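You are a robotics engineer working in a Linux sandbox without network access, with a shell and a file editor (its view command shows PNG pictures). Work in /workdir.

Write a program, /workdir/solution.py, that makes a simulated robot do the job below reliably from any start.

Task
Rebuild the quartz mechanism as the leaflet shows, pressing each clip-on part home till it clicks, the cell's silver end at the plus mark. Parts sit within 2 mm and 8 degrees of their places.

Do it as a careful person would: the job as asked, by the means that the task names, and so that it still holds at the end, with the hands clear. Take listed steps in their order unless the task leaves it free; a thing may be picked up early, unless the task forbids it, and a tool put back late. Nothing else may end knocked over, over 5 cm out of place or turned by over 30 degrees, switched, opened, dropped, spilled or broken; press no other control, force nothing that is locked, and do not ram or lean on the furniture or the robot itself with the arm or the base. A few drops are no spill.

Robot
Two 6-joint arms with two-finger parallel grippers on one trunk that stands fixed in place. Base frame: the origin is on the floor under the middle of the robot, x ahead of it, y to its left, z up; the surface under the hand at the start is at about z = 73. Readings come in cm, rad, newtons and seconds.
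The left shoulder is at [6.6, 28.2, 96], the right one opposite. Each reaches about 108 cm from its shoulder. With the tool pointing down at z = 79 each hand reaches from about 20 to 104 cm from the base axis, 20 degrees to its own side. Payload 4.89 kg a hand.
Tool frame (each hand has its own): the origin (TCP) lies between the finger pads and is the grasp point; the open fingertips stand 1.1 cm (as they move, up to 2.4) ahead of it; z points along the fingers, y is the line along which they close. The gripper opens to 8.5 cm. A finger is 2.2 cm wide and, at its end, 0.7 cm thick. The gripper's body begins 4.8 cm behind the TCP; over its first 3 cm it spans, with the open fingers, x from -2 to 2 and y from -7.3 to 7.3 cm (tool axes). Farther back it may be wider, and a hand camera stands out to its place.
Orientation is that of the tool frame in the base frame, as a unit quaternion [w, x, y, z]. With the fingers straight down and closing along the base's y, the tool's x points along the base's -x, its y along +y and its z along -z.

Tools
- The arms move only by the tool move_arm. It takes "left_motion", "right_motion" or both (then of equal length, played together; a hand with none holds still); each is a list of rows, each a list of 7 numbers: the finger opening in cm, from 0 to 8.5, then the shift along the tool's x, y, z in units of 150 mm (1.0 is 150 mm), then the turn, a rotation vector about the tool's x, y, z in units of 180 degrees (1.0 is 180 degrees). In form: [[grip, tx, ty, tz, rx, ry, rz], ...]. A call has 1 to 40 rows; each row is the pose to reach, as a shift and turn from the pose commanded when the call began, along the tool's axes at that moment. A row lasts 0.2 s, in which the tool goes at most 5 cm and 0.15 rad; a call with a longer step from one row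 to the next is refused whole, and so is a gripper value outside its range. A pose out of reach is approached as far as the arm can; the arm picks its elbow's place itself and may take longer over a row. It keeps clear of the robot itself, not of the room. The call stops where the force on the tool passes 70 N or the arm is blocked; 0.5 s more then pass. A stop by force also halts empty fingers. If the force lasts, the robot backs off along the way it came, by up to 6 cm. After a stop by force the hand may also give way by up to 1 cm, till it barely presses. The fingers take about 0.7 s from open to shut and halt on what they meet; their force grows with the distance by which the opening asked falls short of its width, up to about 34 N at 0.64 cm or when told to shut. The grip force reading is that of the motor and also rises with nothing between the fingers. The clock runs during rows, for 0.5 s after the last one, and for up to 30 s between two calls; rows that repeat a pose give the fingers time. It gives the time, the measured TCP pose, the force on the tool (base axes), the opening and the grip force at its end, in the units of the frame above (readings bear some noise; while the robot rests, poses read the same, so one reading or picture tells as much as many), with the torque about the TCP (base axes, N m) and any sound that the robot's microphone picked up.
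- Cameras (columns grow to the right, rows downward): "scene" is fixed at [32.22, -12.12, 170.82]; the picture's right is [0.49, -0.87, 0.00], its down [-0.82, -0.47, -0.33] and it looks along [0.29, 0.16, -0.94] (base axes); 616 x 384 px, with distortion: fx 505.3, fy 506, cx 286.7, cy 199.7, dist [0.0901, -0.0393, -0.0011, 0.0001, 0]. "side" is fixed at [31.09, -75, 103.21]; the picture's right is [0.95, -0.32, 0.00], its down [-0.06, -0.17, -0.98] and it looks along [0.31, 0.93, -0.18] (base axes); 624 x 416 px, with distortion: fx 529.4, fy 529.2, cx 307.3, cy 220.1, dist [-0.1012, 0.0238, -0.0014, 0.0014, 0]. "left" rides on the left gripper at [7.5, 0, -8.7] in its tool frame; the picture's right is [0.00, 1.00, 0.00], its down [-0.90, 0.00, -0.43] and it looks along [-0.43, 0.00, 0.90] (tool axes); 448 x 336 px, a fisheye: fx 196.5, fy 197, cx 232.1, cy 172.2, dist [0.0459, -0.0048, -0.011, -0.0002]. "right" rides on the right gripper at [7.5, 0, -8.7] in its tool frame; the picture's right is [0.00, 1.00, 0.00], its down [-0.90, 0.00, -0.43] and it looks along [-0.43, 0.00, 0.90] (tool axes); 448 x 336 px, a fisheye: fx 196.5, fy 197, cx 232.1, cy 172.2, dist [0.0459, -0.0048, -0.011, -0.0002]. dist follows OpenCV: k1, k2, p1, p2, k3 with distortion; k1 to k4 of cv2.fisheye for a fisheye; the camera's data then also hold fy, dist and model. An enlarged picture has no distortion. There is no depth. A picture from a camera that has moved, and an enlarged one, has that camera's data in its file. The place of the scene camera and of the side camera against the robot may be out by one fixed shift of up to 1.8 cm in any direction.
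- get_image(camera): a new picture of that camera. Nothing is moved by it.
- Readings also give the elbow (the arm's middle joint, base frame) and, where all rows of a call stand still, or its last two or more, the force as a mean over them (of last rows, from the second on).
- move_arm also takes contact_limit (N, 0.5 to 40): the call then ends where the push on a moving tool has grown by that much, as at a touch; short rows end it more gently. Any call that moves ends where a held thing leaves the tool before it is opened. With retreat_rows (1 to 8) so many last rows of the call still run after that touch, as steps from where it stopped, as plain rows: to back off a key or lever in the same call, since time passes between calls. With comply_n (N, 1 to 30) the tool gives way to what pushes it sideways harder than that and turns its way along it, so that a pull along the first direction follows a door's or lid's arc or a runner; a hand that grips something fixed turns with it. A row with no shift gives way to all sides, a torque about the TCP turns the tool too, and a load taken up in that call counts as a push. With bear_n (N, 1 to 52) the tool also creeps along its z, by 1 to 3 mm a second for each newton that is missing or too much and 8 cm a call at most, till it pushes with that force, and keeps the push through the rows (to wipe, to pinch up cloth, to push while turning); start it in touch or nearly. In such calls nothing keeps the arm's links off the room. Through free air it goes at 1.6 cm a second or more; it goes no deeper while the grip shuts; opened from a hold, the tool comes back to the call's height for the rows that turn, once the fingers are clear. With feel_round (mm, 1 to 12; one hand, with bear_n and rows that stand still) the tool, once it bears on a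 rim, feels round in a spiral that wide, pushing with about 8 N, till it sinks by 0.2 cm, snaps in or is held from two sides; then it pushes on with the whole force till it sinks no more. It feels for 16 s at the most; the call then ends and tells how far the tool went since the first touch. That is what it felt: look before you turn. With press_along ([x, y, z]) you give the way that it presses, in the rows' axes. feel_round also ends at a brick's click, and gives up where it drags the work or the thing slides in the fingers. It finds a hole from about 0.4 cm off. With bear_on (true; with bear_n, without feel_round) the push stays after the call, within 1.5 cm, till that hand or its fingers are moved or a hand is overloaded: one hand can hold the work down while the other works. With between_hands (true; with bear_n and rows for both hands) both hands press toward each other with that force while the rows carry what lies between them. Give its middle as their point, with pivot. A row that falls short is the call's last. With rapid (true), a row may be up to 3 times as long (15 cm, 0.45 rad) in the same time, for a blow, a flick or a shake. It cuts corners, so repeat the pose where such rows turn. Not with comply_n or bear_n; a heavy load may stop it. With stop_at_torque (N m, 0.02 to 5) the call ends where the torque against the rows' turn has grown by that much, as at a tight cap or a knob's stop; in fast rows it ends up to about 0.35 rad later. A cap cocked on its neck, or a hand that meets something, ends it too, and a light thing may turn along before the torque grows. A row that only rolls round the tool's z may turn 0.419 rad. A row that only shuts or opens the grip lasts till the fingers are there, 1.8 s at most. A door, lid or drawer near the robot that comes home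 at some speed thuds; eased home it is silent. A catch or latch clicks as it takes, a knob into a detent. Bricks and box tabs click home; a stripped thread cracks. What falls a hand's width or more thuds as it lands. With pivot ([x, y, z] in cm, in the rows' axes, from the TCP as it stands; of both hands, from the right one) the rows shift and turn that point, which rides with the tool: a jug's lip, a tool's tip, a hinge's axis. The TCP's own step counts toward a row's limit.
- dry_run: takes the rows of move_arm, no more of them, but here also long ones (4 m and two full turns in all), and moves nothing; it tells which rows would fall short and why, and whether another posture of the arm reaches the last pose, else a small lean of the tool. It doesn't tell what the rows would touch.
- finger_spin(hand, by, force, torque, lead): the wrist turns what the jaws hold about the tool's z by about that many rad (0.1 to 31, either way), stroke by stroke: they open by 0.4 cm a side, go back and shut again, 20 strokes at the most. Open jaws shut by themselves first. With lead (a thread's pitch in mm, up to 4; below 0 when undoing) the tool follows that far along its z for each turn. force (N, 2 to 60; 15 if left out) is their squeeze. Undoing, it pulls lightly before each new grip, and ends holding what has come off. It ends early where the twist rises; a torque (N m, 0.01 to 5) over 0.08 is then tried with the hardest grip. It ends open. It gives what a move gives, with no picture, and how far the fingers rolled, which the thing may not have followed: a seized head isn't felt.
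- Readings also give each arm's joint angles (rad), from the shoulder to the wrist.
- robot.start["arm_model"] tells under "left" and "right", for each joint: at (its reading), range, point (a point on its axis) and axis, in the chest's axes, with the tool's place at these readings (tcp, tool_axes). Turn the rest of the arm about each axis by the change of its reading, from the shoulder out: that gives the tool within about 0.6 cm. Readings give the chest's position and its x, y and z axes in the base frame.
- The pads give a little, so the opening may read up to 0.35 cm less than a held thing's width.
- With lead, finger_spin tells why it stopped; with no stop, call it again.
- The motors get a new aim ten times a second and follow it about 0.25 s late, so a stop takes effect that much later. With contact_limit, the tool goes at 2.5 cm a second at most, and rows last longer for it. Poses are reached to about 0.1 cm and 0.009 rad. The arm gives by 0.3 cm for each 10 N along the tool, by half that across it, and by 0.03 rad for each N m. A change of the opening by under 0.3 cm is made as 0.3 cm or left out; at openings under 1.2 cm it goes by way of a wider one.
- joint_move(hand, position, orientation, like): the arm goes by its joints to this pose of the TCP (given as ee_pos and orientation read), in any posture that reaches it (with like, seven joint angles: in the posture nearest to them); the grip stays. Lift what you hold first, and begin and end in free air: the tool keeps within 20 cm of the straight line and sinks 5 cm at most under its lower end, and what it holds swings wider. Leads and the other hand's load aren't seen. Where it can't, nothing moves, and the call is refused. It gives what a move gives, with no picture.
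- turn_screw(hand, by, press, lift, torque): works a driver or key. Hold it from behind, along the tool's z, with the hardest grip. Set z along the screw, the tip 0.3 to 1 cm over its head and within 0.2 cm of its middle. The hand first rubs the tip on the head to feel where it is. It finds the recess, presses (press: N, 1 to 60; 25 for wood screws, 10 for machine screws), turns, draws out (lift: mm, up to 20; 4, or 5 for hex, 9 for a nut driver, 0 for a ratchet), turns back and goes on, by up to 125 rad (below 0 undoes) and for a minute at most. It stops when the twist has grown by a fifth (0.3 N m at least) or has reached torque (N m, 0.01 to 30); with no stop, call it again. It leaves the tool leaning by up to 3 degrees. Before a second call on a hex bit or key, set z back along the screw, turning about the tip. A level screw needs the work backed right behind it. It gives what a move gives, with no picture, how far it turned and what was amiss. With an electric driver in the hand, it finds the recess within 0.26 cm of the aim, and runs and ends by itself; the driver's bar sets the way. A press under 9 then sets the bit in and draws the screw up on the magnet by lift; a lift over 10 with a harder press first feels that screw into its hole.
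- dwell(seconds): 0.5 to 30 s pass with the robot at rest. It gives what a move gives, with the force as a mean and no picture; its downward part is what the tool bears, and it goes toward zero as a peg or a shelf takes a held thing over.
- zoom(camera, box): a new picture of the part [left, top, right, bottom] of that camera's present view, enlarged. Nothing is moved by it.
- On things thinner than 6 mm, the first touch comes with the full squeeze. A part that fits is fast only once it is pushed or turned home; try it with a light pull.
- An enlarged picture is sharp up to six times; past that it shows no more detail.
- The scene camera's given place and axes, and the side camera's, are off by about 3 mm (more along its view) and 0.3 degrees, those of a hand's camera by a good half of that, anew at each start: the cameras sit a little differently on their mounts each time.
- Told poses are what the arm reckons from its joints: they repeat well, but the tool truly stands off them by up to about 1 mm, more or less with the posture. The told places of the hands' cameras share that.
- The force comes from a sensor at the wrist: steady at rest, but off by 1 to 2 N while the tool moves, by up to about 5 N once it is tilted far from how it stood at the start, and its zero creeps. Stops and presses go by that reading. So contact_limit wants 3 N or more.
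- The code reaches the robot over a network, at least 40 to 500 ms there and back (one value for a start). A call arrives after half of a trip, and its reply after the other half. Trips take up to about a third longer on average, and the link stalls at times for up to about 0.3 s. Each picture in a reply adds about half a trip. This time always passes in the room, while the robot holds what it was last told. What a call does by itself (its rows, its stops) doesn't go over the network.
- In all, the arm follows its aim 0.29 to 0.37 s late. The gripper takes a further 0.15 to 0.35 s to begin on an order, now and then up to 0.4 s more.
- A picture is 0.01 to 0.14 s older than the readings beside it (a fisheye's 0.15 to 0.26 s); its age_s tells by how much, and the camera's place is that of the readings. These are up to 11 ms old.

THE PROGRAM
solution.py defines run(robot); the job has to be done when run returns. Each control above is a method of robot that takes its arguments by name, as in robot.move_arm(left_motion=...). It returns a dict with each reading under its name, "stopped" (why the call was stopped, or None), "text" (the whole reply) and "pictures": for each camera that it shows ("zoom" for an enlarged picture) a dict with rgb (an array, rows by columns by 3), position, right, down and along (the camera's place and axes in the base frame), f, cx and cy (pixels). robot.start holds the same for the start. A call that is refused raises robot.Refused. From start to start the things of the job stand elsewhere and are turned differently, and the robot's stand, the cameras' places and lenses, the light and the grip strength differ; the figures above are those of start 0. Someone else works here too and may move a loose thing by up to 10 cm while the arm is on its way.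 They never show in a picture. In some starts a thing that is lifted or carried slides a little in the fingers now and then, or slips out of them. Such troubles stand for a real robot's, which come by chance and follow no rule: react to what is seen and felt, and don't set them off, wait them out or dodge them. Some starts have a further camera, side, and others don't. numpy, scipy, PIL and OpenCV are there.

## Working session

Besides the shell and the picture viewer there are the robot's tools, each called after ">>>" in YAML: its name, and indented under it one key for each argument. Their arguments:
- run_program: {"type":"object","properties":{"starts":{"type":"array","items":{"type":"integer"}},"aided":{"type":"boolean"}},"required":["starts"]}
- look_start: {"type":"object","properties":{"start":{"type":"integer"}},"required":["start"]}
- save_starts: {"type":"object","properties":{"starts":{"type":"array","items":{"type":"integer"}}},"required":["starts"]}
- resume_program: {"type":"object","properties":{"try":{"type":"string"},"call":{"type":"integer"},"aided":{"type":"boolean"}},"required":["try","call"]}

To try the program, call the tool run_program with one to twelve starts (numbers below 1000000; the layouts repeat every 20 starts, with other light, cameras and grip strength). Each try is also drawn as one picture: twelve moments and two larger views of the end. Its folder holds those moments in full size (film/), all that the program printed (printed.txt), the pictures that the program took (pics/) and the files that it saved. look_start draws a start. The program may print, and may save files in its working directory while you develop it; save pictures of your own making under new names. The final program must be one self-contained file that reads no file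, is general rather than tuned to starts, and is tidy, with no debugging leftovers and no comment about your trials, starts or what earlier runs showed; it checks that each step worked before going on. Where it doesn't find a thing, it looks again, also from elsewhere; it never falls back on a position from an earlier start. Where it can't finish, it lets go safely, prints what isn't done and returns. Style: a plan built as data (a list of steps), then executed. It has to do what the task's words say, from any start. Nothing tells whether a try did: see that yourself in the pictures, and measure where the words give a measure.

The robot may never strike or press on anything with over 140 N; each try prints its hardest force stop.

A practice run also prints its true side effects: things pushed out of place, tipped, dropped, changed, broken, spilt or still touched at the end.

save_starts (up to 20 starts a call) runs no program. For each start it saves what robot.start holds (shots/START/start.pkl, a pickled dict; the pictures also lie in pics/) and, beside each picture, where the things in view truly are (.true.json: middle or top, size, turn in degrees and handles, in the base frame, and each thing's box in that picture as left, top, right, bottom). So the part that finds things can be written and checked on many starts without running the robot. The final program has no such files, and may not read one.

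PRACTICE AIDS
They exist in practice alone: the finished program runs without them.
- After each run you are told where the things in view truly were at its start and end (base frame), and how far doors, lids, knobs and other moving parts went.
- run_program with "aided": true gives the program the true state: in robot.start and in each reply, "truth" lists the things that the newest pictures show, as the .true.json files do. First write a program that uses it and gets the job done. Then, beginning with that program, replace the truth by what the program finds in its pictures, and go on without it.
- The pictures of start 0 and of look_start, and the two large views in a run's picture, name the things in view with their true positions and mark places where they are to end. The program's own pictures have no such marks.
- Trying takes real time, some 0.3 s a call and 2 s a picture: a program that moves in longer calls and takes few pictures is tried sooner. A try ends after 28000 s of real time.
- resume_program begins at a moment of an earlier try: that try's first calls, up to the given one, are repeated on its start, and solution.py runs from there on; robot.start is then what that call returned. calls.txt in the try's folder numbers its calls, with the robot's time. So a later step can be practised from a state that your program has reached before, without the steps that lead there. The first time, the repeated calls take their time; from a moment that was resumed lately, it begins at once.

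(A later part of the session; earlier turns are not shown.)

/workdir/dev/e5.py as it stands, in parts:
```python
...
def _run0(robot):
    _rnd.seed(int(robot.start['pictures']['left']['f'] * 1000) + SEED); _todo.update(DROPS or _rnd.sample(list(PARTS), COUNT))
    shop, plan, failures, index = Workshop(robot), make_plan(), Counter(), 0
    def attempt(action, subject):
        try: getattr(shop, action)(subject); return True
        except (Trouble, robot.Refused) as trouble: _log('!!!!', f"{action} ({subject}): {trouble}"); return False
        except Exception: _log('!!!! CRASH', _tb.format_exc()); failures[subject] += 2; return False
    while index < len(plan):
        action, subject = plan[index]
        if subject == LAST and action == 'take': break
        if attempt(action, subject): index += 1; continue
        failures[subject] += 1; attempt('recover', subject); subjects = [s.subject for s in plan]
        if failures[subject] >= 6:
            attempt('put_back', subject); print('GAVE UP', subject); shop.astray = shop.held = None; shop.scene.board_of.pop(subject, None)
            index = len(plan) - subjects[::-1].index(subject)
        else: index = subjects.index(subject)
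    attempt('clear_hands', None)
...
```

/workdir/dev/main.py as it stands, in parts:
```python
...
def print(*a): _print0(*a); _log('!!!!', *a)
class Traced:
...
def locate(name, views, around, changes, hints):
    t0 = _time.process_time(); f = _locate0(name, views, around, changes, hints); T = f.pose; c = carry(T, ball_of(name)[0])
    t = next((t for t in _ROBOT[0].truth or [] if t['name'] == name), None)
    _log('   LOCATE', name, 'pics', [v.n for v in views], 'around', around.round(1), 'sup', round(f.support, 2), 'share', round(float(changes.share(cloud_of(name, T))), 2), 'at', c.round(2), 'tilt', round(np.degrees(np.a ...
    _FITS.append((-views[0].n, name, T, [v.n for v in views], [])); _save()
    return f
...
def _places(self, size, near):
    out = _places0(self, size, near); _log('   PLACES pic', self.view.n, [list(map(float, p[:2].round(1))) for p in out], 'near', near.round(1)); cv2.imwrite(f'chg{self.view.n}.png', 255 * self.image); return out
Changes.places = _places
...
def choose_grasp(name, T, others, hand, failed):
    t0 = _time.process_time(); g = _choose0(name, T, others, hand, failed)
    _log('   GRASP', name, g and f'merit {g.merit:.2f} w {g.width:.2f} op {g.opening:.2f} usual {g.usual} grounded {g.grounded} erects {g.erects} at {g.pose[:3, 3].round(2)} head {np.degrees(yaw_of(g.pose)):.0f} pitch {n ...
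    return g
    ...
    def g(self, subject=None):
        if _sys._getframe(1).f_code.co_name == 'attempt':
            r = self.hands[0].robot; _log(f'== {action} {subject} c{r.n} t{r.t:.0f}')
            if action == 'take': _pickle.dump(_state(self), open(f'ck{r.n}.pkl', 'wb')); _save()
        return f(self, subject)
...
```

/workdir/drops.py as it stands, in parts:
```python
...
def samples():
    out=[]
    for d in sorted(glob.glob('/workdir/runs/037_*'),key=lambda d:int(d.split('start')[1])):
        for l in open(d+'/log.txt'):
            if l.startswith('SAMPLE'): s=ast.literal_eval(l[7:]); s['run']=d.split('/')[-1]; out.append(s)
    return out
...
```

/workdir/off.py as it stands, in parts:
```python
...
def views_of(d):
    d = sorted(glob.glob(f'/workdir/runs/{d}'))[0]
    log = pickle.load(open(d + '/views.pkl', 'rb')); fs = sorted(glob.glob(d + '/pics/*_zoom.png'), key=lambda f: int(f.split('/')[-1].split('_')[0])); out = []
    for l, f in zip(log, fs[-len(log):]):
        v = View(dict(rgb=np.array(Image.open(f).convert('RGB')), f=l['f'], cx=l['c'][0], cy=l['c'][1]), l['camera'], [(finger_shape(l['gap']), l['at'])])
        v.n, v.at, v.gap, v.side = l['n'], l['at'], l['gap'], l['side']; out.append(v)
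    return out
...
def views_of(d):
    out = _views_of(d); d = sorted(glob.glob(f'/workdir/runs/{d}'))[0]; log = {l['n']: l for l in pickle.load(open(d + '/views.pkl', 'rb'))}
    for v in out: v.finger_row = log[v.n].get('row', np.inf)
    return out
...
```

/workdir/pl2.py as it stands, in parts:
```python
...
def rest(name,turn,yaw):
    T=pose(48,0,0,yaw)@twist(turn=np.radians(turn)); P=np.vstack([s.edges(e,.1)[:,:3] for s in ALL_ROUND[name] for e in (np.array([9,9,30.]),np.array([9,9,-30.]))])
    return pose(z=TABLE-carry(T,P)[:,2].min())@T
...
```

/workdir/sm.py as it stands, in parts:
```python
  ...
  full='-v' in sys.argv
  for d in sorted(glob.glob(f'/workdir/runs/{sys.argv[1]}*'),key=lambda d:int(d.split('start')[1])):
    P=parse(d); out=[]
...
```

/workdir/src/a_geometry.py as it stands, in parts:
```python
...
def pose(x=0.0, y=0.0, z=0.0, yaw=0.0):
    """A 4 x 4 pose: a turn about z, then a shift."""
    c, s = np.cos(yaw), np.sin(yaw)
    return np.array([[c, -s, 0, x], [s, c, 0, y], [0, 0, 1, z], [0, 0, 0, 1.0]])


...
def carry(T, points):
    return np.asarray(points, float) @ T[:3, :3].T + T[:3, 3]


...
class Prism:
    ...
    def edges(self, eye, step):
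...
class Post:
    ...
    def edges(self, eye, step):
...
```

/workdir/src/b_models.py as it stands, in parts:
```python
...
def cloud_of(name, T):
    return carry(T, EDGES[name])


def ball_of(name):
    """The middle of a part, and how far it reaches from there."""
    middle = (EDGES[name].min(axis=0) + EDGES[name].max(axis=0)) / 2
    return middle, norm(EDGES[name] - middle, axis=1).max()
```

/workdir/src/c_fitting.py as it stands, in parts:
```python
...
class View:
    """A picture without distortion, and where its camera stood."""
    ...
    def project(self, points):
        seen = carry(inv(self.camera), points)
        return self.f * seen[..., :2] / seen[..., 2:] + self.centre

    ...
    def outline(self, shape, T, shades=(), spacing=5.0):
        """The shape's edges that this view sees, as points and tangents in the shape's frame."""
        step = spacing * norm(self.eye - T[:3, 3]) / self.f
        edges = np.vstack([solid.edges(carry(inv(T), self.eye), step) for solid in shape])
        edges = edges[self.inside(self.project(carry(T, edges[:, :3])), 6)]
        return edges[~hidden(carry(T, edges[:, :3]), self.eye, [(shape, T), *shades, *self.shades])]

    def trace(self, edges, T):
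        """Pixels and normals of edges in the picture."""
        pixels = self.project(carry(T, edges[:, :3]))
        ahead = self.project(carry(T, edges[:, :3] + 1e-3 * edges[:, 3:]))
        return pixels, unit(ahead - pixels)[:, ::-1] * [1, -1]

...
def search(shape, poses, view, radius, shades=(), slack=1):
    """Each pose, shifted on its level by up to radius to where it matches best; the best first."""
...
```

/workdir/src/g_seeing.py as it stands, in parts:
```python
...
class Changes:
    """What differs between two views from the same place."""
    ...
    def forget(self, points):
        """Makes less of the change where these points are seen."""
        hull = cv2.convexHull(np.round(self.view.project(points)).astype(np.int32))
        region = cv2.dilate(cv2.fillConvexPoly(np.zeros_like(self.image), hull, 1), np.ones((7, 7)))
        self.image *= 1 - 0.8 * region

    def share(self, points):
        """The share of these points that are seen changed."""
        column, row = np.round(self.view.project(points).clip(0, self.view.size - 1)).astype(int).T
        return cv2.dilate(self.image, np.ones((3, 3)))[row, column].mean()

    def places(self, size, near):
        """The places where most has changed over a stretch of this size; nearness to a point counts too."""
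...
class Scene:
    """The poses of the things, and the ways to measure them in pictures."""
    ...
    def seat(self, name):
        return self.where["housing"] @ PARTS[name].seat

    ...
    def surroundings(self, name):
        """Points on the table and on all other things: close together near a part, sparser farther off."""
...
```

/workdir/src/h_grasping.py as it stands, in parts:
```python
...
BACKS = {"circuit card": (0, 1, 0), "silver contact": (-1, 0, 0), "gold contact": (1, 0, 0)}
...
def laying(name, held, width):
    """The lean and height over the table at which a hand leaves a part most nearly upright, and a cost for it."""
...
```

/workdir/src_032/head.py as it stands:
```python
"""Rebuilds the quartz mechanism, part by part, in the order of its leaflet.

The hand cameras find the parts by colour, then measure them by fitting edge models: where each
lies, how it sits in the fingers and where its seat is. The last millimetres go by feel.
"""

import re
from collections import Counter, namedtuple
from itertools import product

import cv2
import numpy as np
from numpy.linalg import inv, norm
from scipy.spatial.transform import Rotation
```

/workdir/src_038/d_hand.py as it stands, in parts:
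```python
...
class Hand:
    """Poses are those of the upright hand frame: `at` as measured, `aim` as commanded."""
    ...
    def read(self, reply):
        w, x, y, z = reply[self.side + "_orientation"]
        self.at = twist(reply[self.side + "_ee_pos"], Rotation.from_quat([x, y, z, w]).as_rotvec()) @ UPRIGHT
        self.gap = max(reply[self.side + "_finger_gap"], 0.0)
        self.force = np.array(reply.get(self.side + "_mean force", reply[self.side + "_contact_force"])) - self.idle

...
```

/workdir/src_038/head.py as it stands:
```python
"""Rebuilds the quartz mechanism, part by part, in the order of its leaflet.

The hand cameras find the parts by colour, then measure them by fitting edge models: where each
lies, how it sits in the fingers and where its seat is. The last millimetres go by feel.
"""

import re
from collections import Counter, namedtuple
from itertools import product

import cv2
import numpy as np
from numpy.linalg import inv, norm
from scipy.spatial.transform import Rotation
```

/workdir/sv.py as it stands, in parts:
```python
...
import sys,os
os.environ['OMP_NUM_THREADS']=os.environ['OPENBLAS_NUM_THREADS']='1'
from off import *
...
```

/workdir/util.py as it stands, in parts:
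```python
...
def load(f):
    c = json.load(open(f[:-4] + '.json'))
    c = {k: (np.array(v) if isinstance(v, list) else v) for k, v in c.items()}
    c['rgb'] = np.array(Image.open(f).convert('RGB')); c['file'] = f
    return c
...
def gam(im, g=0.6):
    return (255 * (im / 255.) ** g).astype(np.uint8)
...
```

>>> run_program:
  starts: [0,1,2,4,6]
  aided: true

```text
start 0: the program ran to its end; ended at 1260 s after 512 calls; force stops 0; side effects: none; picture: runs/039_start0/film.png
truly, at the start (base frame, cm): stator plate middle [68.3, -16.7, 75.0], turned -89.0 degrees; copper coil middle [61.8, -6.7, 75.5], turned -89.0 degrees; rotor middle [56.8, 2.9, 73.9], turned -164.0 degrees; white gear middle [57.9, -0.3, 73.8], turned 29.0 degrees; yellow gear middle [67.0, 23.9, 73.7], turned 88.0 degrees; blue gear middle [55.5, 31.6, 75.5], turned -72.0 degrees; red gear middle [58.9, 21.1, 75.4], turned -72.0 degrees; green gear middle [51.9, 24.6, 75.4], turned -72.0 degrees; circuit card middle [61.6, -11.9, 74.9], turned -89.0 degrees; bridge plate middle [67.7, -9.0, 75.0], turned -89.0 degrees; gold contact middle [61.9, -17.5, 74.9], turned -89.0 degrees; silver contact middle [62.0, -21.8, 74.9], turned -89.0 degrees; smoky cover middle [50.6, 6.2, 74.1], turned -99.0 degrees; setting wheel middle [81.7, -17.5, 73.6], turned 29.0 degrees; hanger plate middle [68.1, -21.8, 75.0], turned -89.0 degrees; red cell middle [42.0, 6.0, 73.7], turned -36.0 degrees
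truly, at the end (base frame, cm): stator plate middle [62.6, 10.9, 74.6], turned -91.0 degrees; copper coil middle [67.3, 16.7, 73.5], turned -68.0 degrees; rotor middle [61.6, 10.5, 75.4], turned -114.0 degrees; white gear middle [55.3, -1.9, 73.6], turned 120.0 degrees; yellow gear middle [61.8, 8.0, 75.7], turned 128.0 degrees; blue gear middle [64.4, 6.0, 75.1], turned 98.0 degrees; red gear middle [63.3, 21.3, 73.5], turned -63.0 degrees; green gear middle [63.7, 4.8, 76.6], turned -145.0 degrees; circuit card middle [62.5, -2.4, 73.1], turned -88.0 degrees; bridge plate middle [61.6, 20.9, 74.1], turned -85.0 degrees; gold contact middle [67.4, 5.1, 75.4], turned -90.0 degrees; silver contact middle [67.4, 10.4, 75.4], turned -91.0 degrees; smoky cover middle [62.2, 7.7, 76.0], turned -90.0 degrees; setting wheel middle [73.0, -3.5, 73.7], turned 15.0 degrees; hanger plate middle [70.4, 7.7, 74.6], turned -90.0 degrees; red cell middle [57.9, 8.3, 73.7], turned -91.0 degrees
[ WARN:0@211.672] global loadsave.cpp:1063 imwrite_ Unsupported depth image for selected encoder is fallbacked to CV_8U.
GAVE UP copper coil
GAVE UP circuit card
GAVE UP white gear
GAVE UP blue gear
GAVE UP green gear
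GAVE UP red gear
GAVE UP bridge plate
GAVE UP setting wheel
GAVE UP red cell
sim time 1260.2 cpu 230

start 1: the program ran to its end; ended at 1140 s after 561 calls; force stops 0; side effects: none; picture: runs/039_start1/film.png
truly, at the start (base frame, cm): stator plate middle [59.0, -20.3, 75.0], turned -83.0 degrees; copper coil middle [51.4, -11.0, 75.5], turned -83.0 degrees; rotor middle [34.6, -2.2, 73.9], turned 129.0 degrees; white gear middle [38.4, 17.0, 73.8], turned 54.0 degrees; yellow gear middle [58.3, 18.9, 73.7], turned 177.0 degrees; blue gear middle [52.4, 28.8, 75.5], turned -90.0 degrees; red gear middle [52.4, 17.8, 75.4], turned -90.0 degrees; green gear middle [46.8, 23.3, 75.4], turned -90.0 degrees; circuit card middle [51.8, -16.2, 74.9], turned -83.0 degrees; bridge plate middle [57.6, -12.7, 75.0], turned -83.0 degrees; gold contact middle [52.7, -21.8, 74.9], turned -83.0 degrees; silver contact middle [53.2, -26.0, 74.9], turned -83.0 degrees; smoky cover middle [42.3, 37.5, 74.1], turned 173.0 degrees; setting wheel middle [36.7, -26.9, 73.6], turned -72.0 degrees; hanger plate middle [59.3, -25.4, 75.0], turned -83.0 degrees; red cell middle [35.7, -10.0, 73.7], turned -31.0 degrees
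truly, at the end (base frame, cm): stator plate middle [52.5, 6.0, 74.6], turned -90.0 degrees; copper coil middle [48.1, -5.9, 73.6], turned -97.0 degrees; rotor middle [51.5, 5.5, 75.4], turned 127.0 degrees; white gear middle [38.8, 15.6, 73.8], turned 35.0 degrees; yellow gear middle [51.7, 3.1, 75.7], turned -129.0 degrees; blue gear middle [54.5, 5.9, 75.8], turned -64.0 degrees; red gear middle [42.8, 10.1, 73.5], turned -55.0 degrees; green gear middle [53.7, -0.1, 75.9], turned -146.0 degrees; circuit card middle [41.7, -6.2, 73.1], turned -158.0 degrees; bridge plate middle [56.1, 17.6, 73.9], turned -98.0 degrees; gold contact middle [57.4, 0.2, 75.4], turned -90.0 degrees; silver contact middle [57.4, 5.5, 75.4], turned -90.0 degrees; smoky cover middle [52.2, 2.8, 76.1], turned -90.0 degrees; setting wheel middle [52.4, -12.7, 74.7], turned -21.0 degrees; hanger plate middle [60.4, 2.8, 74.6], turned -90.0 degrees; red cell middle [45.2, 3.7, 73.7], turned -92.0 degrees
[ WARN:0@191.545] global loadsave.cpp:1063 imwrite_ Unsupported depth image for selected encoder is fallbacked to CV_8U.
GAVE UP copper coil
GAVE UP circuit card
GAVE UP white gear
GAVE UP blue gear
GAVE UP red gear
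GAVE UP bridge plate
GAVE UP smoky cover
GAVE UP setting wheel
GAVE UP red cell
sim time 1139.6 cpu 252

start 2: the program ran to its end; ended at 1040 s after 498 calls; force stops 0; side effects: none; picture: runs/039_start2/film.png
truly, at the start (base frame, cm): stator plate middle [53.0, -21.4, 75.0], turned -89.0 degrees; copper coil middle [46.4, -11.4, 75.5], turned -89.0 degrees; rotor middle [44.8, -3.9, 73.9], turned -10.0 degrees; white gear middle [37.0, 10.5, 73.8], turned -54.0 degrees; yellow gear middle [60.9, 26.9, 73.7], turned -63.0 degrees; blue gear middle [46.6, 29.5, 75.5], turned -91.0 degrees; red gear middle [46.5, 18.5, 75.4], turned -91.0 degrees; green gear middle [41.0, 24.0, 75.4], turned -91.0 degrees; circuit card middle [46.2, -16.6, 74.9], turned -89.0 degrees; bridge plate middle [52.4, -13.7, 75.0], turned -89.0 degrees; gold contact middle [46.6, -22.2, 74.9], turned -89.0 degrees; silver contact middle [46.7, -26.5, 74.9], turned -89.0 degrees; smoky cover middle [34.7, -1.8, 74.1], turned -90.0 degrees; setting wheel middle [59.9, -8.2, 73.6], turned 77.0 degrees; hanger plate middle [52.8, -26.5, 75.0], turned -89.0 degrees; red cell middle [33.8, -20.8, 73.7], turned -44.0 degrees
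truly, at the end (base frame, cm): stator plate middle [52.6, 5.9, 74.6], turned -90.0 degrees; copper coil middle [57.1, 11.6, 73.6], turned -103.0 degrees; rotor middle [51.5, 5.5, 75.4], turned 8.0 degrees; white gear middle [39.4, 8.9, 73.8], turned -130.0 degrees; yellow gear middle [51.7, 3.0, 75.7], turned -30.0 degrees; blue gear middle [53.7, 6.0, 75.2], turned -54.0 degrees; red gear middle [51.1, 17.4, 73.5], turned -61.0 degrees; green gear middle [53.7, -0.1, 75.9], turned -147.0 degrees; circuit card middle [43.0, -7.2, 73.1], turned -96.0 degrees; bridge plate middle [49.3, 17.7, 74.1], turned -138.0 degrees; gold contact middle [57.4, 0.1, 75.4], turned -90.0 degrees; silver contact middle [57.4, 5.5, 75.4], turned -90.0 degrees; smoky cover middle [52.3, 2.8, 76.0], turned -90.0 degrees; setting wheel middle [58.9, -7.9, 73.6], turned 66.0 degrees; hanger plate middle [60.5, 2.8, 74.6], turned -90.0 degrees; red cell middle [60.9, -7.0, 73.7], turned -89.0 degrees
[ WARN:0@197.426] global loadsave.cpp:1063 imwrite_ Unsupported depth image for selected encoder is fallbacked to CV_8U.
GAVE UP copper coil
GAVE UP circuit card
GAVE UP white gear
GAVE UP blue gear
GAVE UP red gear
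GAVE UP bridge plate
GAVE UP setting wheel
GAVE UP red cell
sim time 1039.6 cpu 215

start 4: the program ran to its end; ended at 1011 s after 494 calls; force stops 0; side effects: none; picture: runs/039_start4/film.png
truly, at the start (base frame, cm): stator plate middle [57.1, -16.6, 75.0], turned -83.0 degrees; copper coil middle [49.5, -7.3, 75.5], turned -83.0 degrees; rotor middle [61.9, 9.6, 73.9], turned 100.0 degrees; white gear middle [64.4, 20.3, 73.8], turned 177.0 degrees; yellow gear middle [31.7, 10.0, 73.7], turned -169.0 degrees; blue gear middle [55.8, 39.4, 75.5], turned -81.0 degrees; red gear middle [57.6, 28.5, 75.4], turned -81.0 degrees; green gear middle [51.2, 33.1, 75.4], turned -81.0 degrees; circuit card middle [49.9, -12.5, 74.9], turned -83.0 degrees; bridge plate middle [55.7, -8.9, 75.0], turned -83.0 degrees; gold contact middle [50.8, -18.1, 74.9], turned -83.0 degrees; silver contact middle [51.3, -22.3, 74.9], turned -83.0 degrees; smoky cover middle [39.2, 20.9, 74.1], turned -54.0 degrees; setting wheel middle [38.9, -0.4, 73.6], turned 146.0 degrees; hanger plate middle [57.4, -21.6, 75.0], turned -83.0 degrees; red cell middle [34.7, -16.6, 73.7], turned 45.0 degrees
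truly, at the end (base frame, cm): stator plate middle [52.6, 11.0, 74.6], turned -92.0 degrees; copper coil middle [57.9, 16.3, 73.6], turned -91.0 degrees; rotor middle [51.6, 10.5, 75.4], turned 155.0 degrees; white gear middle [59.5, 23.2, 73.8], turned 165.0 degrees; yellow gear middle [51.7, 8.0, 75.7], turned -82.0 degrees; blue gear middle [50.6, 11.9, 75.1], turned -172.0 degrees; red gear middle [51.1, 21.4, 73.5], turned -54.0 degrees; green gear middle [53.7, 4.9, 75.9], turned -162.0 degrees; circuit card middle [43.3, 1.7, 73.1], turned -133.0 degrees; bridge plate middle [51.6, -2.6, 73.3], turned -123.0 degrees; gold contact middle [57.4, 5.1, 75.4], turned -90.0 degrees; silver contact middle [57.4, 10.4, 75.4], turned -90.0 degrees; smoky cover middle [52.2, 7.8, 76.0], turned -90.0 degrees; setting wheel middle [41.5, -1.4, 73.6], turned 172.0 degrees; hanger plate middle [60.4, 7.8, 74.6], turned -90.0 degrees; red cell middle [46.9, 12.6, 73.7], turned -90.0 degrees
[ WARN:0@193.715] global loadsave.cpp:1063 imwrite_ Unsupported depth image for selected encoder is fallbacked to CV_8U.
GAVE UP copper coil
GAVE UP circuit card
GAVE UP white gear
GAVE UP blue gear
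GAVE UP red gear
GAVE UP bridge plate
GAVE UP setting wheel
GAVE UP red cell
sim time 1011.4 cpu 215

start 6: the program ran to its end; ended at 1096 s after 535 calls; force stops 0; side effects: none; picture: runs/039_start6/film.png
truly, at the start (base frame, cm): stator plate middle [65.2, -17.7, 75.0], turned -87.0 degrees; copper coil middle [58.2, -8.0, 75.5], turned -87.0 degrees; rotor middle [73.6, 0.9, 73.9], turned 68.0 degrees; white gear middle [59.3, 40.5, 73.8], turned 121.0 degrees; yellow gear middle [70.5, 18.5, 73.7], turned -74.0 degrees; blue gear middle [71.2, 38.0, 75.5], turned -91.0 degrees; red gear middle [71.1, 27.0, 75.4], turned -91.0 degrees; green gear middle [65.6, 32.6, 75.4], turned -91.0 degrees; circuit card middle [58.3, -13.2, 74.9], turned -87.0 degrees; bridge plate middle [64.3, -10.0, 75.0], turned -87.0 degrees; gold contact middle [58.8, -18.8, 74.9], turned -87.0 degrees; silver contact middle [59.1, -23.0, 74.9], turned -87.0 degrees; smoky cover middle [52.0, 20.7, 74.1], turned 157.0 degrees; setting wheel middle [75.0, -17.0, 73.6], turned -88.0 degrees; hanger plate middle [65.2, -22.8, 75.0], turned -87.0 degrees; red cell middle [46.6, -5.8, 73.7], turned 124.0 degrees
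truly, at the end (base frame, cm): stator plate middle [62.4, -1.3, 73.1], turned -103.0 degrees; copper coil middle [56.8, 5.8, 73.8], turned -100.0 degrees; rotor middle [61.5, 10.4, 75.4], turned 123.0 degrees; white gear middle [49.8, 14.3, 73.8], turned 81.0 degrees; yellow gear middle [61.7, 8.0, 75.7], turned -30.0 degrees; blue gear middle [64.4, 10.2, 75.6], turned -83.0 degrees; red gear middle [65.3, 21.0, 73.5], turned -73.0 degrees; green gear middle [63.7, 4.8, 75.9], turned -162.0 degrees; circuit card middle [53.5, -4.3, 73.8], turned -52.0 degrees; bridge plate middle [55.3, -0.9, 73.6], turned -141.0 degrees; gold contact middle [67.4, 5.1, 75.4], turned -90.0 degrees; silver contact middle [67.4, 10.4, 75.4], turned -90.0 degrees; smoky cover middle [62.3, 7.7, 76.2], turned -90.0 degrees; setting wheel middle [71.3, -9.3, 73.6], turned -105.0 degrees; hanger plate middle [70.5, 7.7, 74.6], turned -90.0 degrees; red cell middle [57.9, 15.0, 73.7], turned -93.0 degrees
[ WARN:0@107.880] global loadsave.cpp:1063 imwrite_ Unsupported depth image for selected encoder is fallbacked to CV_8U.
GAVE UP stator plate
GAVE UP copper coil
GAVE UP circuit card
GAVE UP white gear
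GAVE UP blue gear
GAVE UP red gear
GAVE UP bridge plate
GAVE UP smoky cover
GAVE UP setting wheel
GAVE UP red cell
sim time 1096.2 cpu 269
```

```bash
cd /workdir; cat > rl.py <<'E'
"""rl.py RUN: the recovery lines of logs"""
import sys,glob,re
for d in sorted(glob.glob(f'/workdir/runs/{sys.argv[1]}*'),key=lambda d:int(d.split('start')[1])):
    print(d.split('/')[-1]); n=0
    for l in open(d+'/log.txt'):
        m=re.match(r' c(\d+)',l); n=m[1] if m else n
        if re.match(r'!!!!|\s+(LOCATE|GRASP|LAY|PLACES)|\w*Error|  File',l) and (len(sys.argv)<3 or any(a in l for a in sys.argv[2:])):
            print(f' c{n}',re.sub(r'\s+',' ',l.strip().replace('!!!! ','!').replace('usual True','U').replace('usual False','').replace('grounded True','G').replace('grounded False','').replace('erects True','E').replace('erects False',''))[:175])
E
python3 rl.py 039_start2 | head -30
```

```text
039_start2
 c89 !line_up (copper coil): DROPPED
 c91 PLACES pic 92 [[56.7, 10.9], [46.0, -10.4]] near [52.6 6.6 81. ]
 c98 !CRASH Traceback (most recent call last):
 c98 File "solution.py", line 2088, in attempt
 c98 File "solution.py", line 2043, in g
 c98 File "solution.py", line 1649, in take
 c98 File "solution.py", line 1623, in track_down
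 c98 File "solution.py", line 2010, in locate
 c98 File "solution.py", line 1098, in locate
 c98 File "solution.py", line 1098, in <genexpr>
 c98 File "solution.py", line 1083, in refine
 c98 File "solution.py", line 1978, in fit
 c98 AttributeError: 'View' object has no attribute 'n'
 c102 PLACES pic 103 [[56.5, 11.0], [45.9, -10.5], [57.6, 0.2]] near [52.6 6.6 81. ]
 c109 !CRASH Traceback (most recent call last):
 c109 File "solution.py", line 2088, in attempt
 c109 File "solution.py", line 2043, in g
 c109 File "solution.py", line 1649, in take
 c109 File "solution.py", line 1623, in track_down
 c109 File "solution.py", line 2010, in locate
 c109 File "solution.py", line 1098, in locate
 c109 File "solution.py", line 1098, in <genexpr>
 c109 File "solution.py", line 1083, in refine
 c109 File "solution.py", line 1978, in fit
 c109 AttributeError: 'View' object has no attribute 'n'
 c111 !GAVE UP copper coil
 c125 !examine (circuit card): DROPPED
 c127 PLACES pic 128 [[42.7, -7.0], [46.2, -16.3], [55.0, 0.6]] near [42.5 -0.6 81. ]
 c133 !CRASH Traceback (most recent call last):
```

```bash
cd /workdir; sed -n 1975,1978p solution.py | cut -c1-160; python3 --version; grep -n "co_qualname" dev/main.py | cut -c1-140; python3 rl.py 039 PLACES DROPPED | awk '/DROPPED/{print;getline;print} /^039/{print}' | cut -c1-120
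```

```text
    F = kw.get('frame', T); d = untwist(inv(F) @ out.pose @ inv(T) @ F); dp = F[:3, :3].T @ (out.pose[:3, 3] - T[:3, 3])
    if any(k in _sys._getframe(1).f_code.co_qualname for k in ('likeness', 'locate.')): return out
    _log(f"   fit{_count[0]} {_name(shape)} {_sys._getframe(1).f_code.co_qualname.split('.')[1]} pic{[getattr(v,'n','?') for v in views]} sup {out.support:.2f} 
    _FITS.append((_count[0], shape if _name(shape) == 'other' else _name(shape), out.pose, [v.n for v in views], [(_name(s), P) for s, P in shades if _name(s) !
Python 3.13.15
38:    if any(k in _sys._getframe(1).f_code.co_qualname for k in ('likeness', 'locate.')): return out
39:    _log(f"   fit{_count[0]} {_name(shape)} {_sys._getframe(1).f_code.co_qualname.split('.')[1]} pic{[getattr(v,'n','?') for v in views]}
039_start0
 c89 !line_up (copper coil): DROPPED
 c91 PLACES pic 92 [[66.8, 16.1], [61.8, -5.7], [70.5, 17.9]] near [62.7 11.6 81.1]
 c120 !examine (circuit card): DROPPED
 c122 PLACES pic 123 [[62.1, -2.4], [61.7, -12.2], [63.0, 1.7]] near [63.7 1.5 81.1]
 c151 !examine (white gear): DROPPED
 c153 PLACES pic 154 [[55.5, -1.7], [58.1, 0.1], [58.7, 6.0]] near [51.9 1.4 81.2]
 c205 !line_up (blue gear): DROPPED
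 c207 PLACES pic 208 [[64.3, 5.7], [55.3, 31.0], [65.7, 2.9]] near [62.9 6.7 80.9]
 c277 !examine (red gear): DROPPED
 c279 PLACES pic 280 [[61.8, 21.4], [58.1, 20.7], [59.5, 23.8]] near [62.6 21.4 81.1]
 c311 !line_up (bridge plate): DROPPED
 c313 PLACES pic 314 [[61.7, 20.7], [58.9, 13.5], [67.1, -6.9]] near [61.7 14.3 82.4]
 c458 !examine (setting wheel): DROPPED
 c460 PLACES pic 461 [[72.8, -3.5], [64.6, 8.7], [67.2, 16.2]] near [67.8 -1.1 81.3]
 c492 !line_up (red cell): DROPPED
 c494 PLACES pic 495 [[57.4, 8.3], [41.5, 5.2], [36.8, 6.4]] near [63.7 8. 81.4]
039_start1
 c88 !line_up (copper coil): DROPPED
 c90 PLACES pic 91 [[47.9, -5.8], [51.5, -3.4], [51.3, 8.7]] near [51.1 5.4 81.1]
 c119 !examine (circuit card): DROPPED
 c121 PLACES pic 122 [[41.7, -6.1], [51.9, -3.5], [56.1, -3.3]] near [41.5 1.5 81. ]
 c151 !examine (white gear): DROPPED
 c153 PLACES pic 154 [[38.9, 14.8], [47.7, -5.1], [38.0, 17.8]] near [39.7 12.5 81.2]
 c206 !line_up (blue gear): DROPPED
 c208 PLACES pic 209 [[54.5, 5.5], [59.2, -19.1], [52.1, 28.0]] near [52.8 1.7 81. ]
 c261 !examine (red gear): DROPPED
 c263 PLACES pic 264 [[42.8, 9.9], [52.0, 17.3], [56.0, 9.1]] near [38.5 6.5 81.1]
 c295 !line_up (bridge plate): DROPPED
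 c297 PLACES pic 298 [[55.8, 16.8], [53.4, 9.6], [57.2, -10.9]] near [53.8 9.3 82.4]
 c508 !examine (setting wheel): DROPPED
 c510 PLACES pic 511 [[52.3, -12.6], [51.5, -3.6], [55.7, -3.6]] near [56.6 -6.7 81.2]
 c541 !line_up (red cell): DROPPED
 c543 PLACES pic 544 [[45.2, 3.5], [51.4, -3.4], [50.6, 9.1]] near [53.7 3.1 81.5]
039_start2
 c89 !line_up (copper coil): DROPPED
 c91 PLACES pic 92 [[56.7, 10.9], [46.0, -10.4]] near [52.6 6.6 81. ]
 c125 !examine (circuit card): DROPPED
 c127 PLACES pic 128 [[42.7, -7.0], [46.2, -16.3], [55.0, 0.6]] near [42.5 -0.6 81. ]
 c156 !examine (white gear): DROPPED
 c158 PLACES pic 159 [[39.3, 8.8], [36.6, 10.6], [17.8, 24.1]] near [39.7 8.4 81.2]
 c211 !line_up (blue gear): DROPPED
 c213 PLACES pic 214 [[53.8, 5.2], [46.7, 28.2], [54.9, 2.2]] near [52.8 1.8 81. ]
 c265 !examine (red gear): DROPPED
 c267 PLACES pic 268 [[49.8, 17.2], [46.4, 17.8], [30.2, 19.7]] near [51.4 16.5 81.1]
 c299 !line_up (bridge plate): DROPPED
 c301 PLACES pic 302 [[49.6, 17.0], [52.0, -11.5], [50.0, 9.4]] near [53.8 9.3 82.5]
 c445 !examine (setting wheel): DROPPED
 c447 PLACES pic 448 [[58.1, -7.4], [56.8, 8.7], [60.1, 2.9]] near [57.7 -7.2 81.3]
 c478 !line_up (red cell): DROPPED
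 c480 PLACES pic 481 [[60.1, -6.4], [61.1, -11.2], [34.0, -20.1]] near [58.1 0.9 81.6]
039_start4
 c89 !line_up (copper coil): DROPPED
 c91 PLACES pic 92 [[57.4, 15.8], [58.8, 7.8], [49.1, -6.3]] near [52.6 11.7 81.1]
 c120 !examine (circuit card): DROPPED
 c122 PLACES pic 123 [[43.2, 1.8], [50.1, -12.5], [53.8, -14.5]] near [41.5 10.4 80.9]
 c151 !examine (white gear): DROPPED
 c153 PLACES pic 154 [[59.3, 22.9], [63.9, 20.1], [55.0, 9.1]] near [56.8 24.5 81.1]
 c205 !line_up (blue gear): DROPPED
 c207 PLACES pic 208 [[50.2, 11.2], [54.7, 9.4], [55.0, 5.0]] near [52.9 6.7 81. ]
 c259 !examine (red gear): DROPPED
 c261 PLACES pic 262 [[50.9, 21.2], [28.2, 39.3], [59.0, 27.3]] near [47.6 17.4 81.1]
 c292 !line_up (bridge plate): DROPPED
 c294 PLACES pic 295 [[51.8, -1.9], [56.2, -8.2], [46.2, -7.1]] near [52.7 5.3 82.5]
 c440 !examine (setting wheel): DROPPED
 c442 PLACES pic 443 [[41.8, -1.2], [28.6, 2.5], [43.9, -2.6]] near [57.6 -2.2 81.3]
 c474 !line_up (red cell): DROPPED
 c476 PLACES pic 477 [[46.7, 12.0], [36.9, -17.6], [47.8, 7.2]] near [52.5 9.9 81.5]
039_start6
 c100 !line_up (copper coil): DROPPED
 c102 PLACES pic 103 [[56.5, 5.5], [57.8, -7.0]] near [61.2 10.3 81.1]
 c131 !examine (circuit card): DROPPED
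 c133 PLACES pic 134 [[54.5, -4.3], [57.7, -13.4], [33.5, -1.5]] near [51.5 2.5 81. ]
 c162 !examine (white gear): DROPPED
 c164 PLACES pic 165 [[49.8, 14.6], [59.0, 39.9], [61.7, 14.2]] near [49.7 14.5 81.2]
 c216 !line_up (blue gear): DROPPED
 c218 PLACES pic 219 [[64.2, 9.9], [70.8, 37.5], [62.3, 12.4]] near [62.8 6.8 80.9]
 c269 !examine (red gear): DROPPED
 c271 PLACES pic 272 [[64.9, 20.9], [70.5, 26.3], [39.9, 4.0]] near [61.4 17.5 81.1]
 c302 !line_up (bridge plate): DROPPED
 c304 PLACES pic 305 [[55.7, -1.1], [63.6, -7.9], [52.7, -8.1]] near [62.8 3.7 82.4]
 c481 !examine (setting wheel): DROPPED
 c483 PLACES pic 484 [[70.8, -9.1], [74.5, -16.6], [78.5, 4.4]] near [67.9 -2.1 81.3]
 c515 !line_up (red cell): DROPPED
 c517 PLACES pic 518 [[57.5, 14.9], [45.7, -6.3], [56.8, 10.1]] near [62.9 11. 81.5]
```

```bash
cd /workdir; python3 - <<'E'
p='dev/main.py'; s=open(p).read()
s=s.replace("""    if any(k in _sys._getframe(1).f_code.co_qualname for k in ('likeness', 'locate.')): return out""","""    if re.search(r'likeness|locate\\.', _sys._getframe(1).f_code.co_qualname): return out""").replace("255 * self.image)","np.uint8(255 * self.image))")
open(p,'w').write(s)
p='dev/e5.py'; s=open(p).read()
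s=s.replace("int(robot.start['pictures']['left']['f'] * 1000)","int(abs(sum(robot.start['pictures']['scene']['position'])) * 1000)")
open(p,'w').write(s)
E
cat > rp.py <<'E'
"""replay helper: state of a run at a take"""
import os,re,time
os.environ['OMP_NUM_THREADS']=os.environ['OPENBLAS_NUM_THREADS']='1'
from off import *
cv2.setNumThreads(1)
_V={}
def VV(run):
    if run not in _V: _V[run]={v.n:v for v in views_of(run)}
    return _V[run]
def state(run,n):
    """the state at the last take that began at or before call n"""
    k=max(k for k in (int(f.split('ck')[-1][:-4]) for f in glob.glob(f'runs/{run}/ck*.pkl')) if k<=n)
    st=pickle.load(open(f'runs/{run}/ck{k}.pkl','rb')); sc=Scene(); sc.__dict__.update(st['scene']); hands=[Hand.__new__(Hand) for _ in range(2)]
    for h,d in zip(hands,st['hands']): h.__dict__.update(d)
    v=None
    if st['before']: v=View.__new__(View); v.__dict__.update(st['before'][2],shades=[],maps={})
    return sc,hands,st['rest'],v
def describe(name,g):
    if not g: return 'NO GRASP'
    s=f"m{g.merit:.2f} w{g.width:.2f} op{g.opening:.1f} {'U'*g.usual}{'G'*int(g.grounded)}{'E'*g.erects} pitch {np.degrees(np.arcsin(-g.pose[2,0])):.0f} roll {np.degrees(np.arcsin(g.pose[2,1])):.0f}"
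    if not g.usual:
        L,c=laying(name,g.held,g.width); P=L@g.held
        s+=f" LAY pitch {np.degrees(np.arcsin(-L[2,0])):.0f} roll {np.degrees(np.arcsin(L[2,1])):.0f} tilt {np.degrees(np.arccos((P[:3,:3]@BACKS.get(name,(0,0,1)))[2])):.0f} drop {cloud_of(name,P)[:,2].min():.2f}"
    return s
def overlay(v,shape,T,r,size=230):
    c=carry(T,np.mean([s.edges(np.array([9,9,30.]),.2)[:,:3].mean(0) for s in shape],0)); p=v.project(c); h=r*v.f/norm(v.eye-c); k=2*h/size
    im=cv2.warpAffine(gam(v.rgb,.75),np.array([[k,0,p[0]-h],[0,k,p[1]-h]]),(size,size),flags=cv2.INTER_CUBIC|cv2.WARP_INVERSE_MAP)
    E=v.outline(shape,T,(),4*k)
    for u in ((v.trace(E,T)[0]-p+h)/k if len(E) else []): cv2.circle(im,tuple(np.round(u).astype(int)),0,(0,255,0),-1)
    return im[::-1,::-1]
E
cat > r1.py <<'E'
import sys
from rp import *
out={}
jobs=[(d.split('/')[-1],m) for d in sorted(glob.glob('runs/039_*')) for m in re.finditer(r'\((\w+ \w+)\): DROPPED(?s:.*?)PLACES pic (\d+)',open(d+'/log.txt').read())]
for run,m in jobs[int(sys.argv[1])::2]:
    name,n=m[1],int(m[2]); sc,hands,rest,before=state(run,n); V=VV(run); t=time.time()
    ch=Changes(before,V[n]); ch.forget(cloud_of(name,rest['source'])); place=ch.places(ball_of(name)[1],rest['astray'])[0]
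    views=[V[k] for k in sorted(V) if k>n][:3]
    f=locate(name,views,place,ch,[rest['source'],sc.seat(name)]); T=f.pose; sc.where[name]=T; t1=time.time()
    hand=hands[views[0].side=='left']; g=choose_grasp(name,T,sc.surroundings(name),hand,[])
    out[run,n]=(name,T,[v.n for v in views]); pickle.dump(out,open(f'r1_{sys.argv[1]}.pkl','wb'))
    print(run[9:],name,f'sup {f.support:.2f} sh {ch.share(cloud_of(name,T)):.2f}',carry(T,ball_of(name)[0]).round(1),'tilt',round(np.degrees(np.arccos(T[2,2].clip(-1,1)))),describe(name,g),f'{t1-t:.0f}+{time.time()-t1:.0f}s',flush=True)
E
(timeout 560 python3 r1.py 0 > r10.txt 2>&1 & timeout 560 python3 r1.py 1 > r11.txt 2>&1; wait); sort -k2 r10.txt r11.txt
```

```text
0 blue gear sup 0.55 sh 1.00 [64.4  5.9 75.2] tilt 133 m3.01 w0.14 op1.0  pitch 0 roll 43 LAY pitch -0 roll -42 tilt 48 drop -0.00 8+6s
2 blue gear sup 0.57 sh 0.99 [53.7  5.9 75.2] tilt 125 m3.19 w0.14 op1.0  pitch 7 roll 35 LAY pitch -0 roll -42 tilt 48 drop 0.00 9+6s
4 blue gear sup 0.57 sh 1.00 [50.2 11.7 75.2] tilt 139 m2.94 w0.14 op1.0  pitch -1 roll -49 LAY pitch -0 roll 42 tilt 48 drop -0.00 7+4s
1 blue gear sup 0.57 sh 1.00 [54.3  5.9 75.7] tilt 7 m3.09 w0.56 op1.5 U pitch -1 roll 6 9+0s
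6 blue gear sup 0.60 sh 1.00 [64.4 10.2 75.5] tilt 2 m3.08 w0.56 op1.5 U pitch 2 roll -1 7+0s
4 bridge plate sup 0.81 sh 1.00 [51.6 -2.6 73.3] tilt 7 m1.73 w3.35 op4.2 G pitch 29 roll -5 LAY pitch 24 roll 0 tilt 0 drop 0.00 17+1s
2 bridge plate sup 0.82 sh 1.00 [49.2 17.7 74. ] tilt 165 m3.09 w1.72 op2.6  pitch 32 roll -14 LAY pitch -66 roll -16 tilt 73 drop 0.00 17+1s
1 bridge plate sup 0.82 sh 1.00 [56.1 17.5 73.8] tilt 16 m2.56 w7.60 op8.5 U pitch -26 roll 3 19+0s
0 bridge plate sup 0.83 sh 1.00 [61.7 20.9 74.1] tilt 1 m2.41 w7.60 op8.5 UG pitch -9 roll 0 19+0s
4 circuit card sup 0.57 sh 1.00 [43.4  1.7 73.1] tilt 82 m1.87 w3.80 op4.7 G pitch 34 roll -0 LAY pitch -60 roll 0 tilt 78 drop 0.30 20+0s
0 circuit card sup 0.75 sh 1.00 [62.5 -2.4 73.1] tilt 95 NO GRASP 21+0s
2 circuit card sup 0.79 sh 1.00 [42.8 -7.3 73.1] tilt 96 m2.70 w0.17 op2.7 UGE pitch -0 roll -0 22+0s
1 circuit card sup 0.83 sh 1.00 [41.7 -6.2 73. ] tilt 82 m2.74 w3.80 op4.7 G pitch -10 roll 0 LAY pitch -18 roll 0 tilt 0 drop 0.00 22+0s
6 circuit card sup 0.88 sh 0.99 [54.9 -4.5 73.7] tilt 104 m1.74 w3.80 op4.7 G pitch -39 roll -11 LAY pitch 42 roll 0 tilt 84 drop 0.00 21+0s
0 copper coil sup 0.62 sh 0.97 [67.3 16.8 73.4] tilt 92 m2.95 w3.83 op4.7  pitch 8 roll 0 LAY pitch -60 roll 0 tilt 24 drop 0.26 21+0s
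1 copper coil sup 0.80 sh 0.99 [48.  -5.9 73.6] tilt 1 m3.22 w1.00 op1.9 U pitch -11 roll 0 22+0s
2 copper coil sup 0.81 sh 0.97 [57.  11.6 73.4] tilt 1 m3.27 w1.00 op1.9  pitch 1 roll -1 LAY pitch -0 roll 0 tilt 0 drop 0.00 23+0s
4 copper coil sup 0.85 sh 0.99 [57.9 16.3 73.5] tilt 1 m2.60 w1.00 op1.9 UG pitch 1 roll -1 22+0s
0 red cell sup 0.78 sh 0.99 [58.   8.4 73.6] tilt 6 NO GRASP 17+6s
1 red cell sup 0.85 sh 1.00 [45.2  3.7 73.7] tilt 17 m3.05 w1.44 op2.3 U pitch 0 roll 3 17+0s
4 red cell sup 0.86 sh 1.00 [46.9 12.6 73.6] tilt 13 m2.77 w1.44 op1.9  pitch -0 roll -3 LAY pitch -0 roll 0 tilt 0 drop -0.00 16+4s
2 red cell sup 0.86 sh 1.00 [60.9 -7.  73.6] tilt 11 m3.05 w1.44 op2.3  pitch -0 roll -1 LAY pitch -0 roll 0 tilt 0 drop -0.00 242+4s
0 red gear sup 0.55 sh 0.65 [61.3 21.4 74.3] tilt 5 m3.07 w0.56 op1.5 U pitch 5 roll -0 8+0s
2 red gear sup 0.57 sh 1.00 [50.  17.5 74. ] tilt 22 m3.04 w0.56 op1.5 U pitch -20 roll 9 8+0s
1 red gear sup 0.61 sh 0.99 [42.9 10.1 73.4] tilt 3 m3.11 w0.56 op1.5 U pitch -3 roll 0 9+0s
4 red gear sup 0.62 sh 1.00 [51.  21.4 73.3] tilt 4 m3.00 w0.56 op1.5 U pitch 4 roll -0 8+0s
4 setting wheel sup 0.57 sh 1.00 [41.5 -1.3 73.6] tilt 1 m3.23 w1.50 op2.4 U pitch 1 roll -0 10+0s
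0 setting wheel sup 0.58 sh 1.00 [73.  -3.5 73.7] tilt 90 m2.59 w1.50 op2.4  pitch -42 roll -5 LAY pitch 12 roll 0 tilt 36 drop 0.19 10+3s
1 setting wheel sup 0.61 sh 1.00 [ 52.4 -12.6  74.6] tilt 87 m3.02 w1.50 op2.4  pitch -39 roll -1 LAY pitch 18 roll 0 tilt 30 drop 0.18 10+4s
2 setting wheel sup 0.72 sh 0.45 [59.1 -7.9 73.4] tilt 0 m3.18 w1.50 op2.4 U pitch 0 roll 0 9+0s
2 white gear sup 0.56 sh 0.97 [39.3  8.8 73.7] tilt 2 m3.31 w0.56 op1.5 U pitch -2 roll 1 8+0s
4 white gear sup 0.60 sh 1.00 [59.4 23.2 73.7] tilt 2 m3.31 w0.56 op1.5 U pitch -0 roll 2 8+0s
1 white gear sup 0.64 sh 0.58 [38.8 15.6 73.7] tilt 2 m3.31 w0.56 op1.5 U pitch -2 roll -1 8+0s
0 white gear sup 0.73 sh 0.99 [55.5 -1.9 73.6] tilt 119 m3.26 w0.14 op1.0  pitch 3 roll -29 LAY pitch -6 roll 42 tilt 48 drop -0.00 8+6s
```

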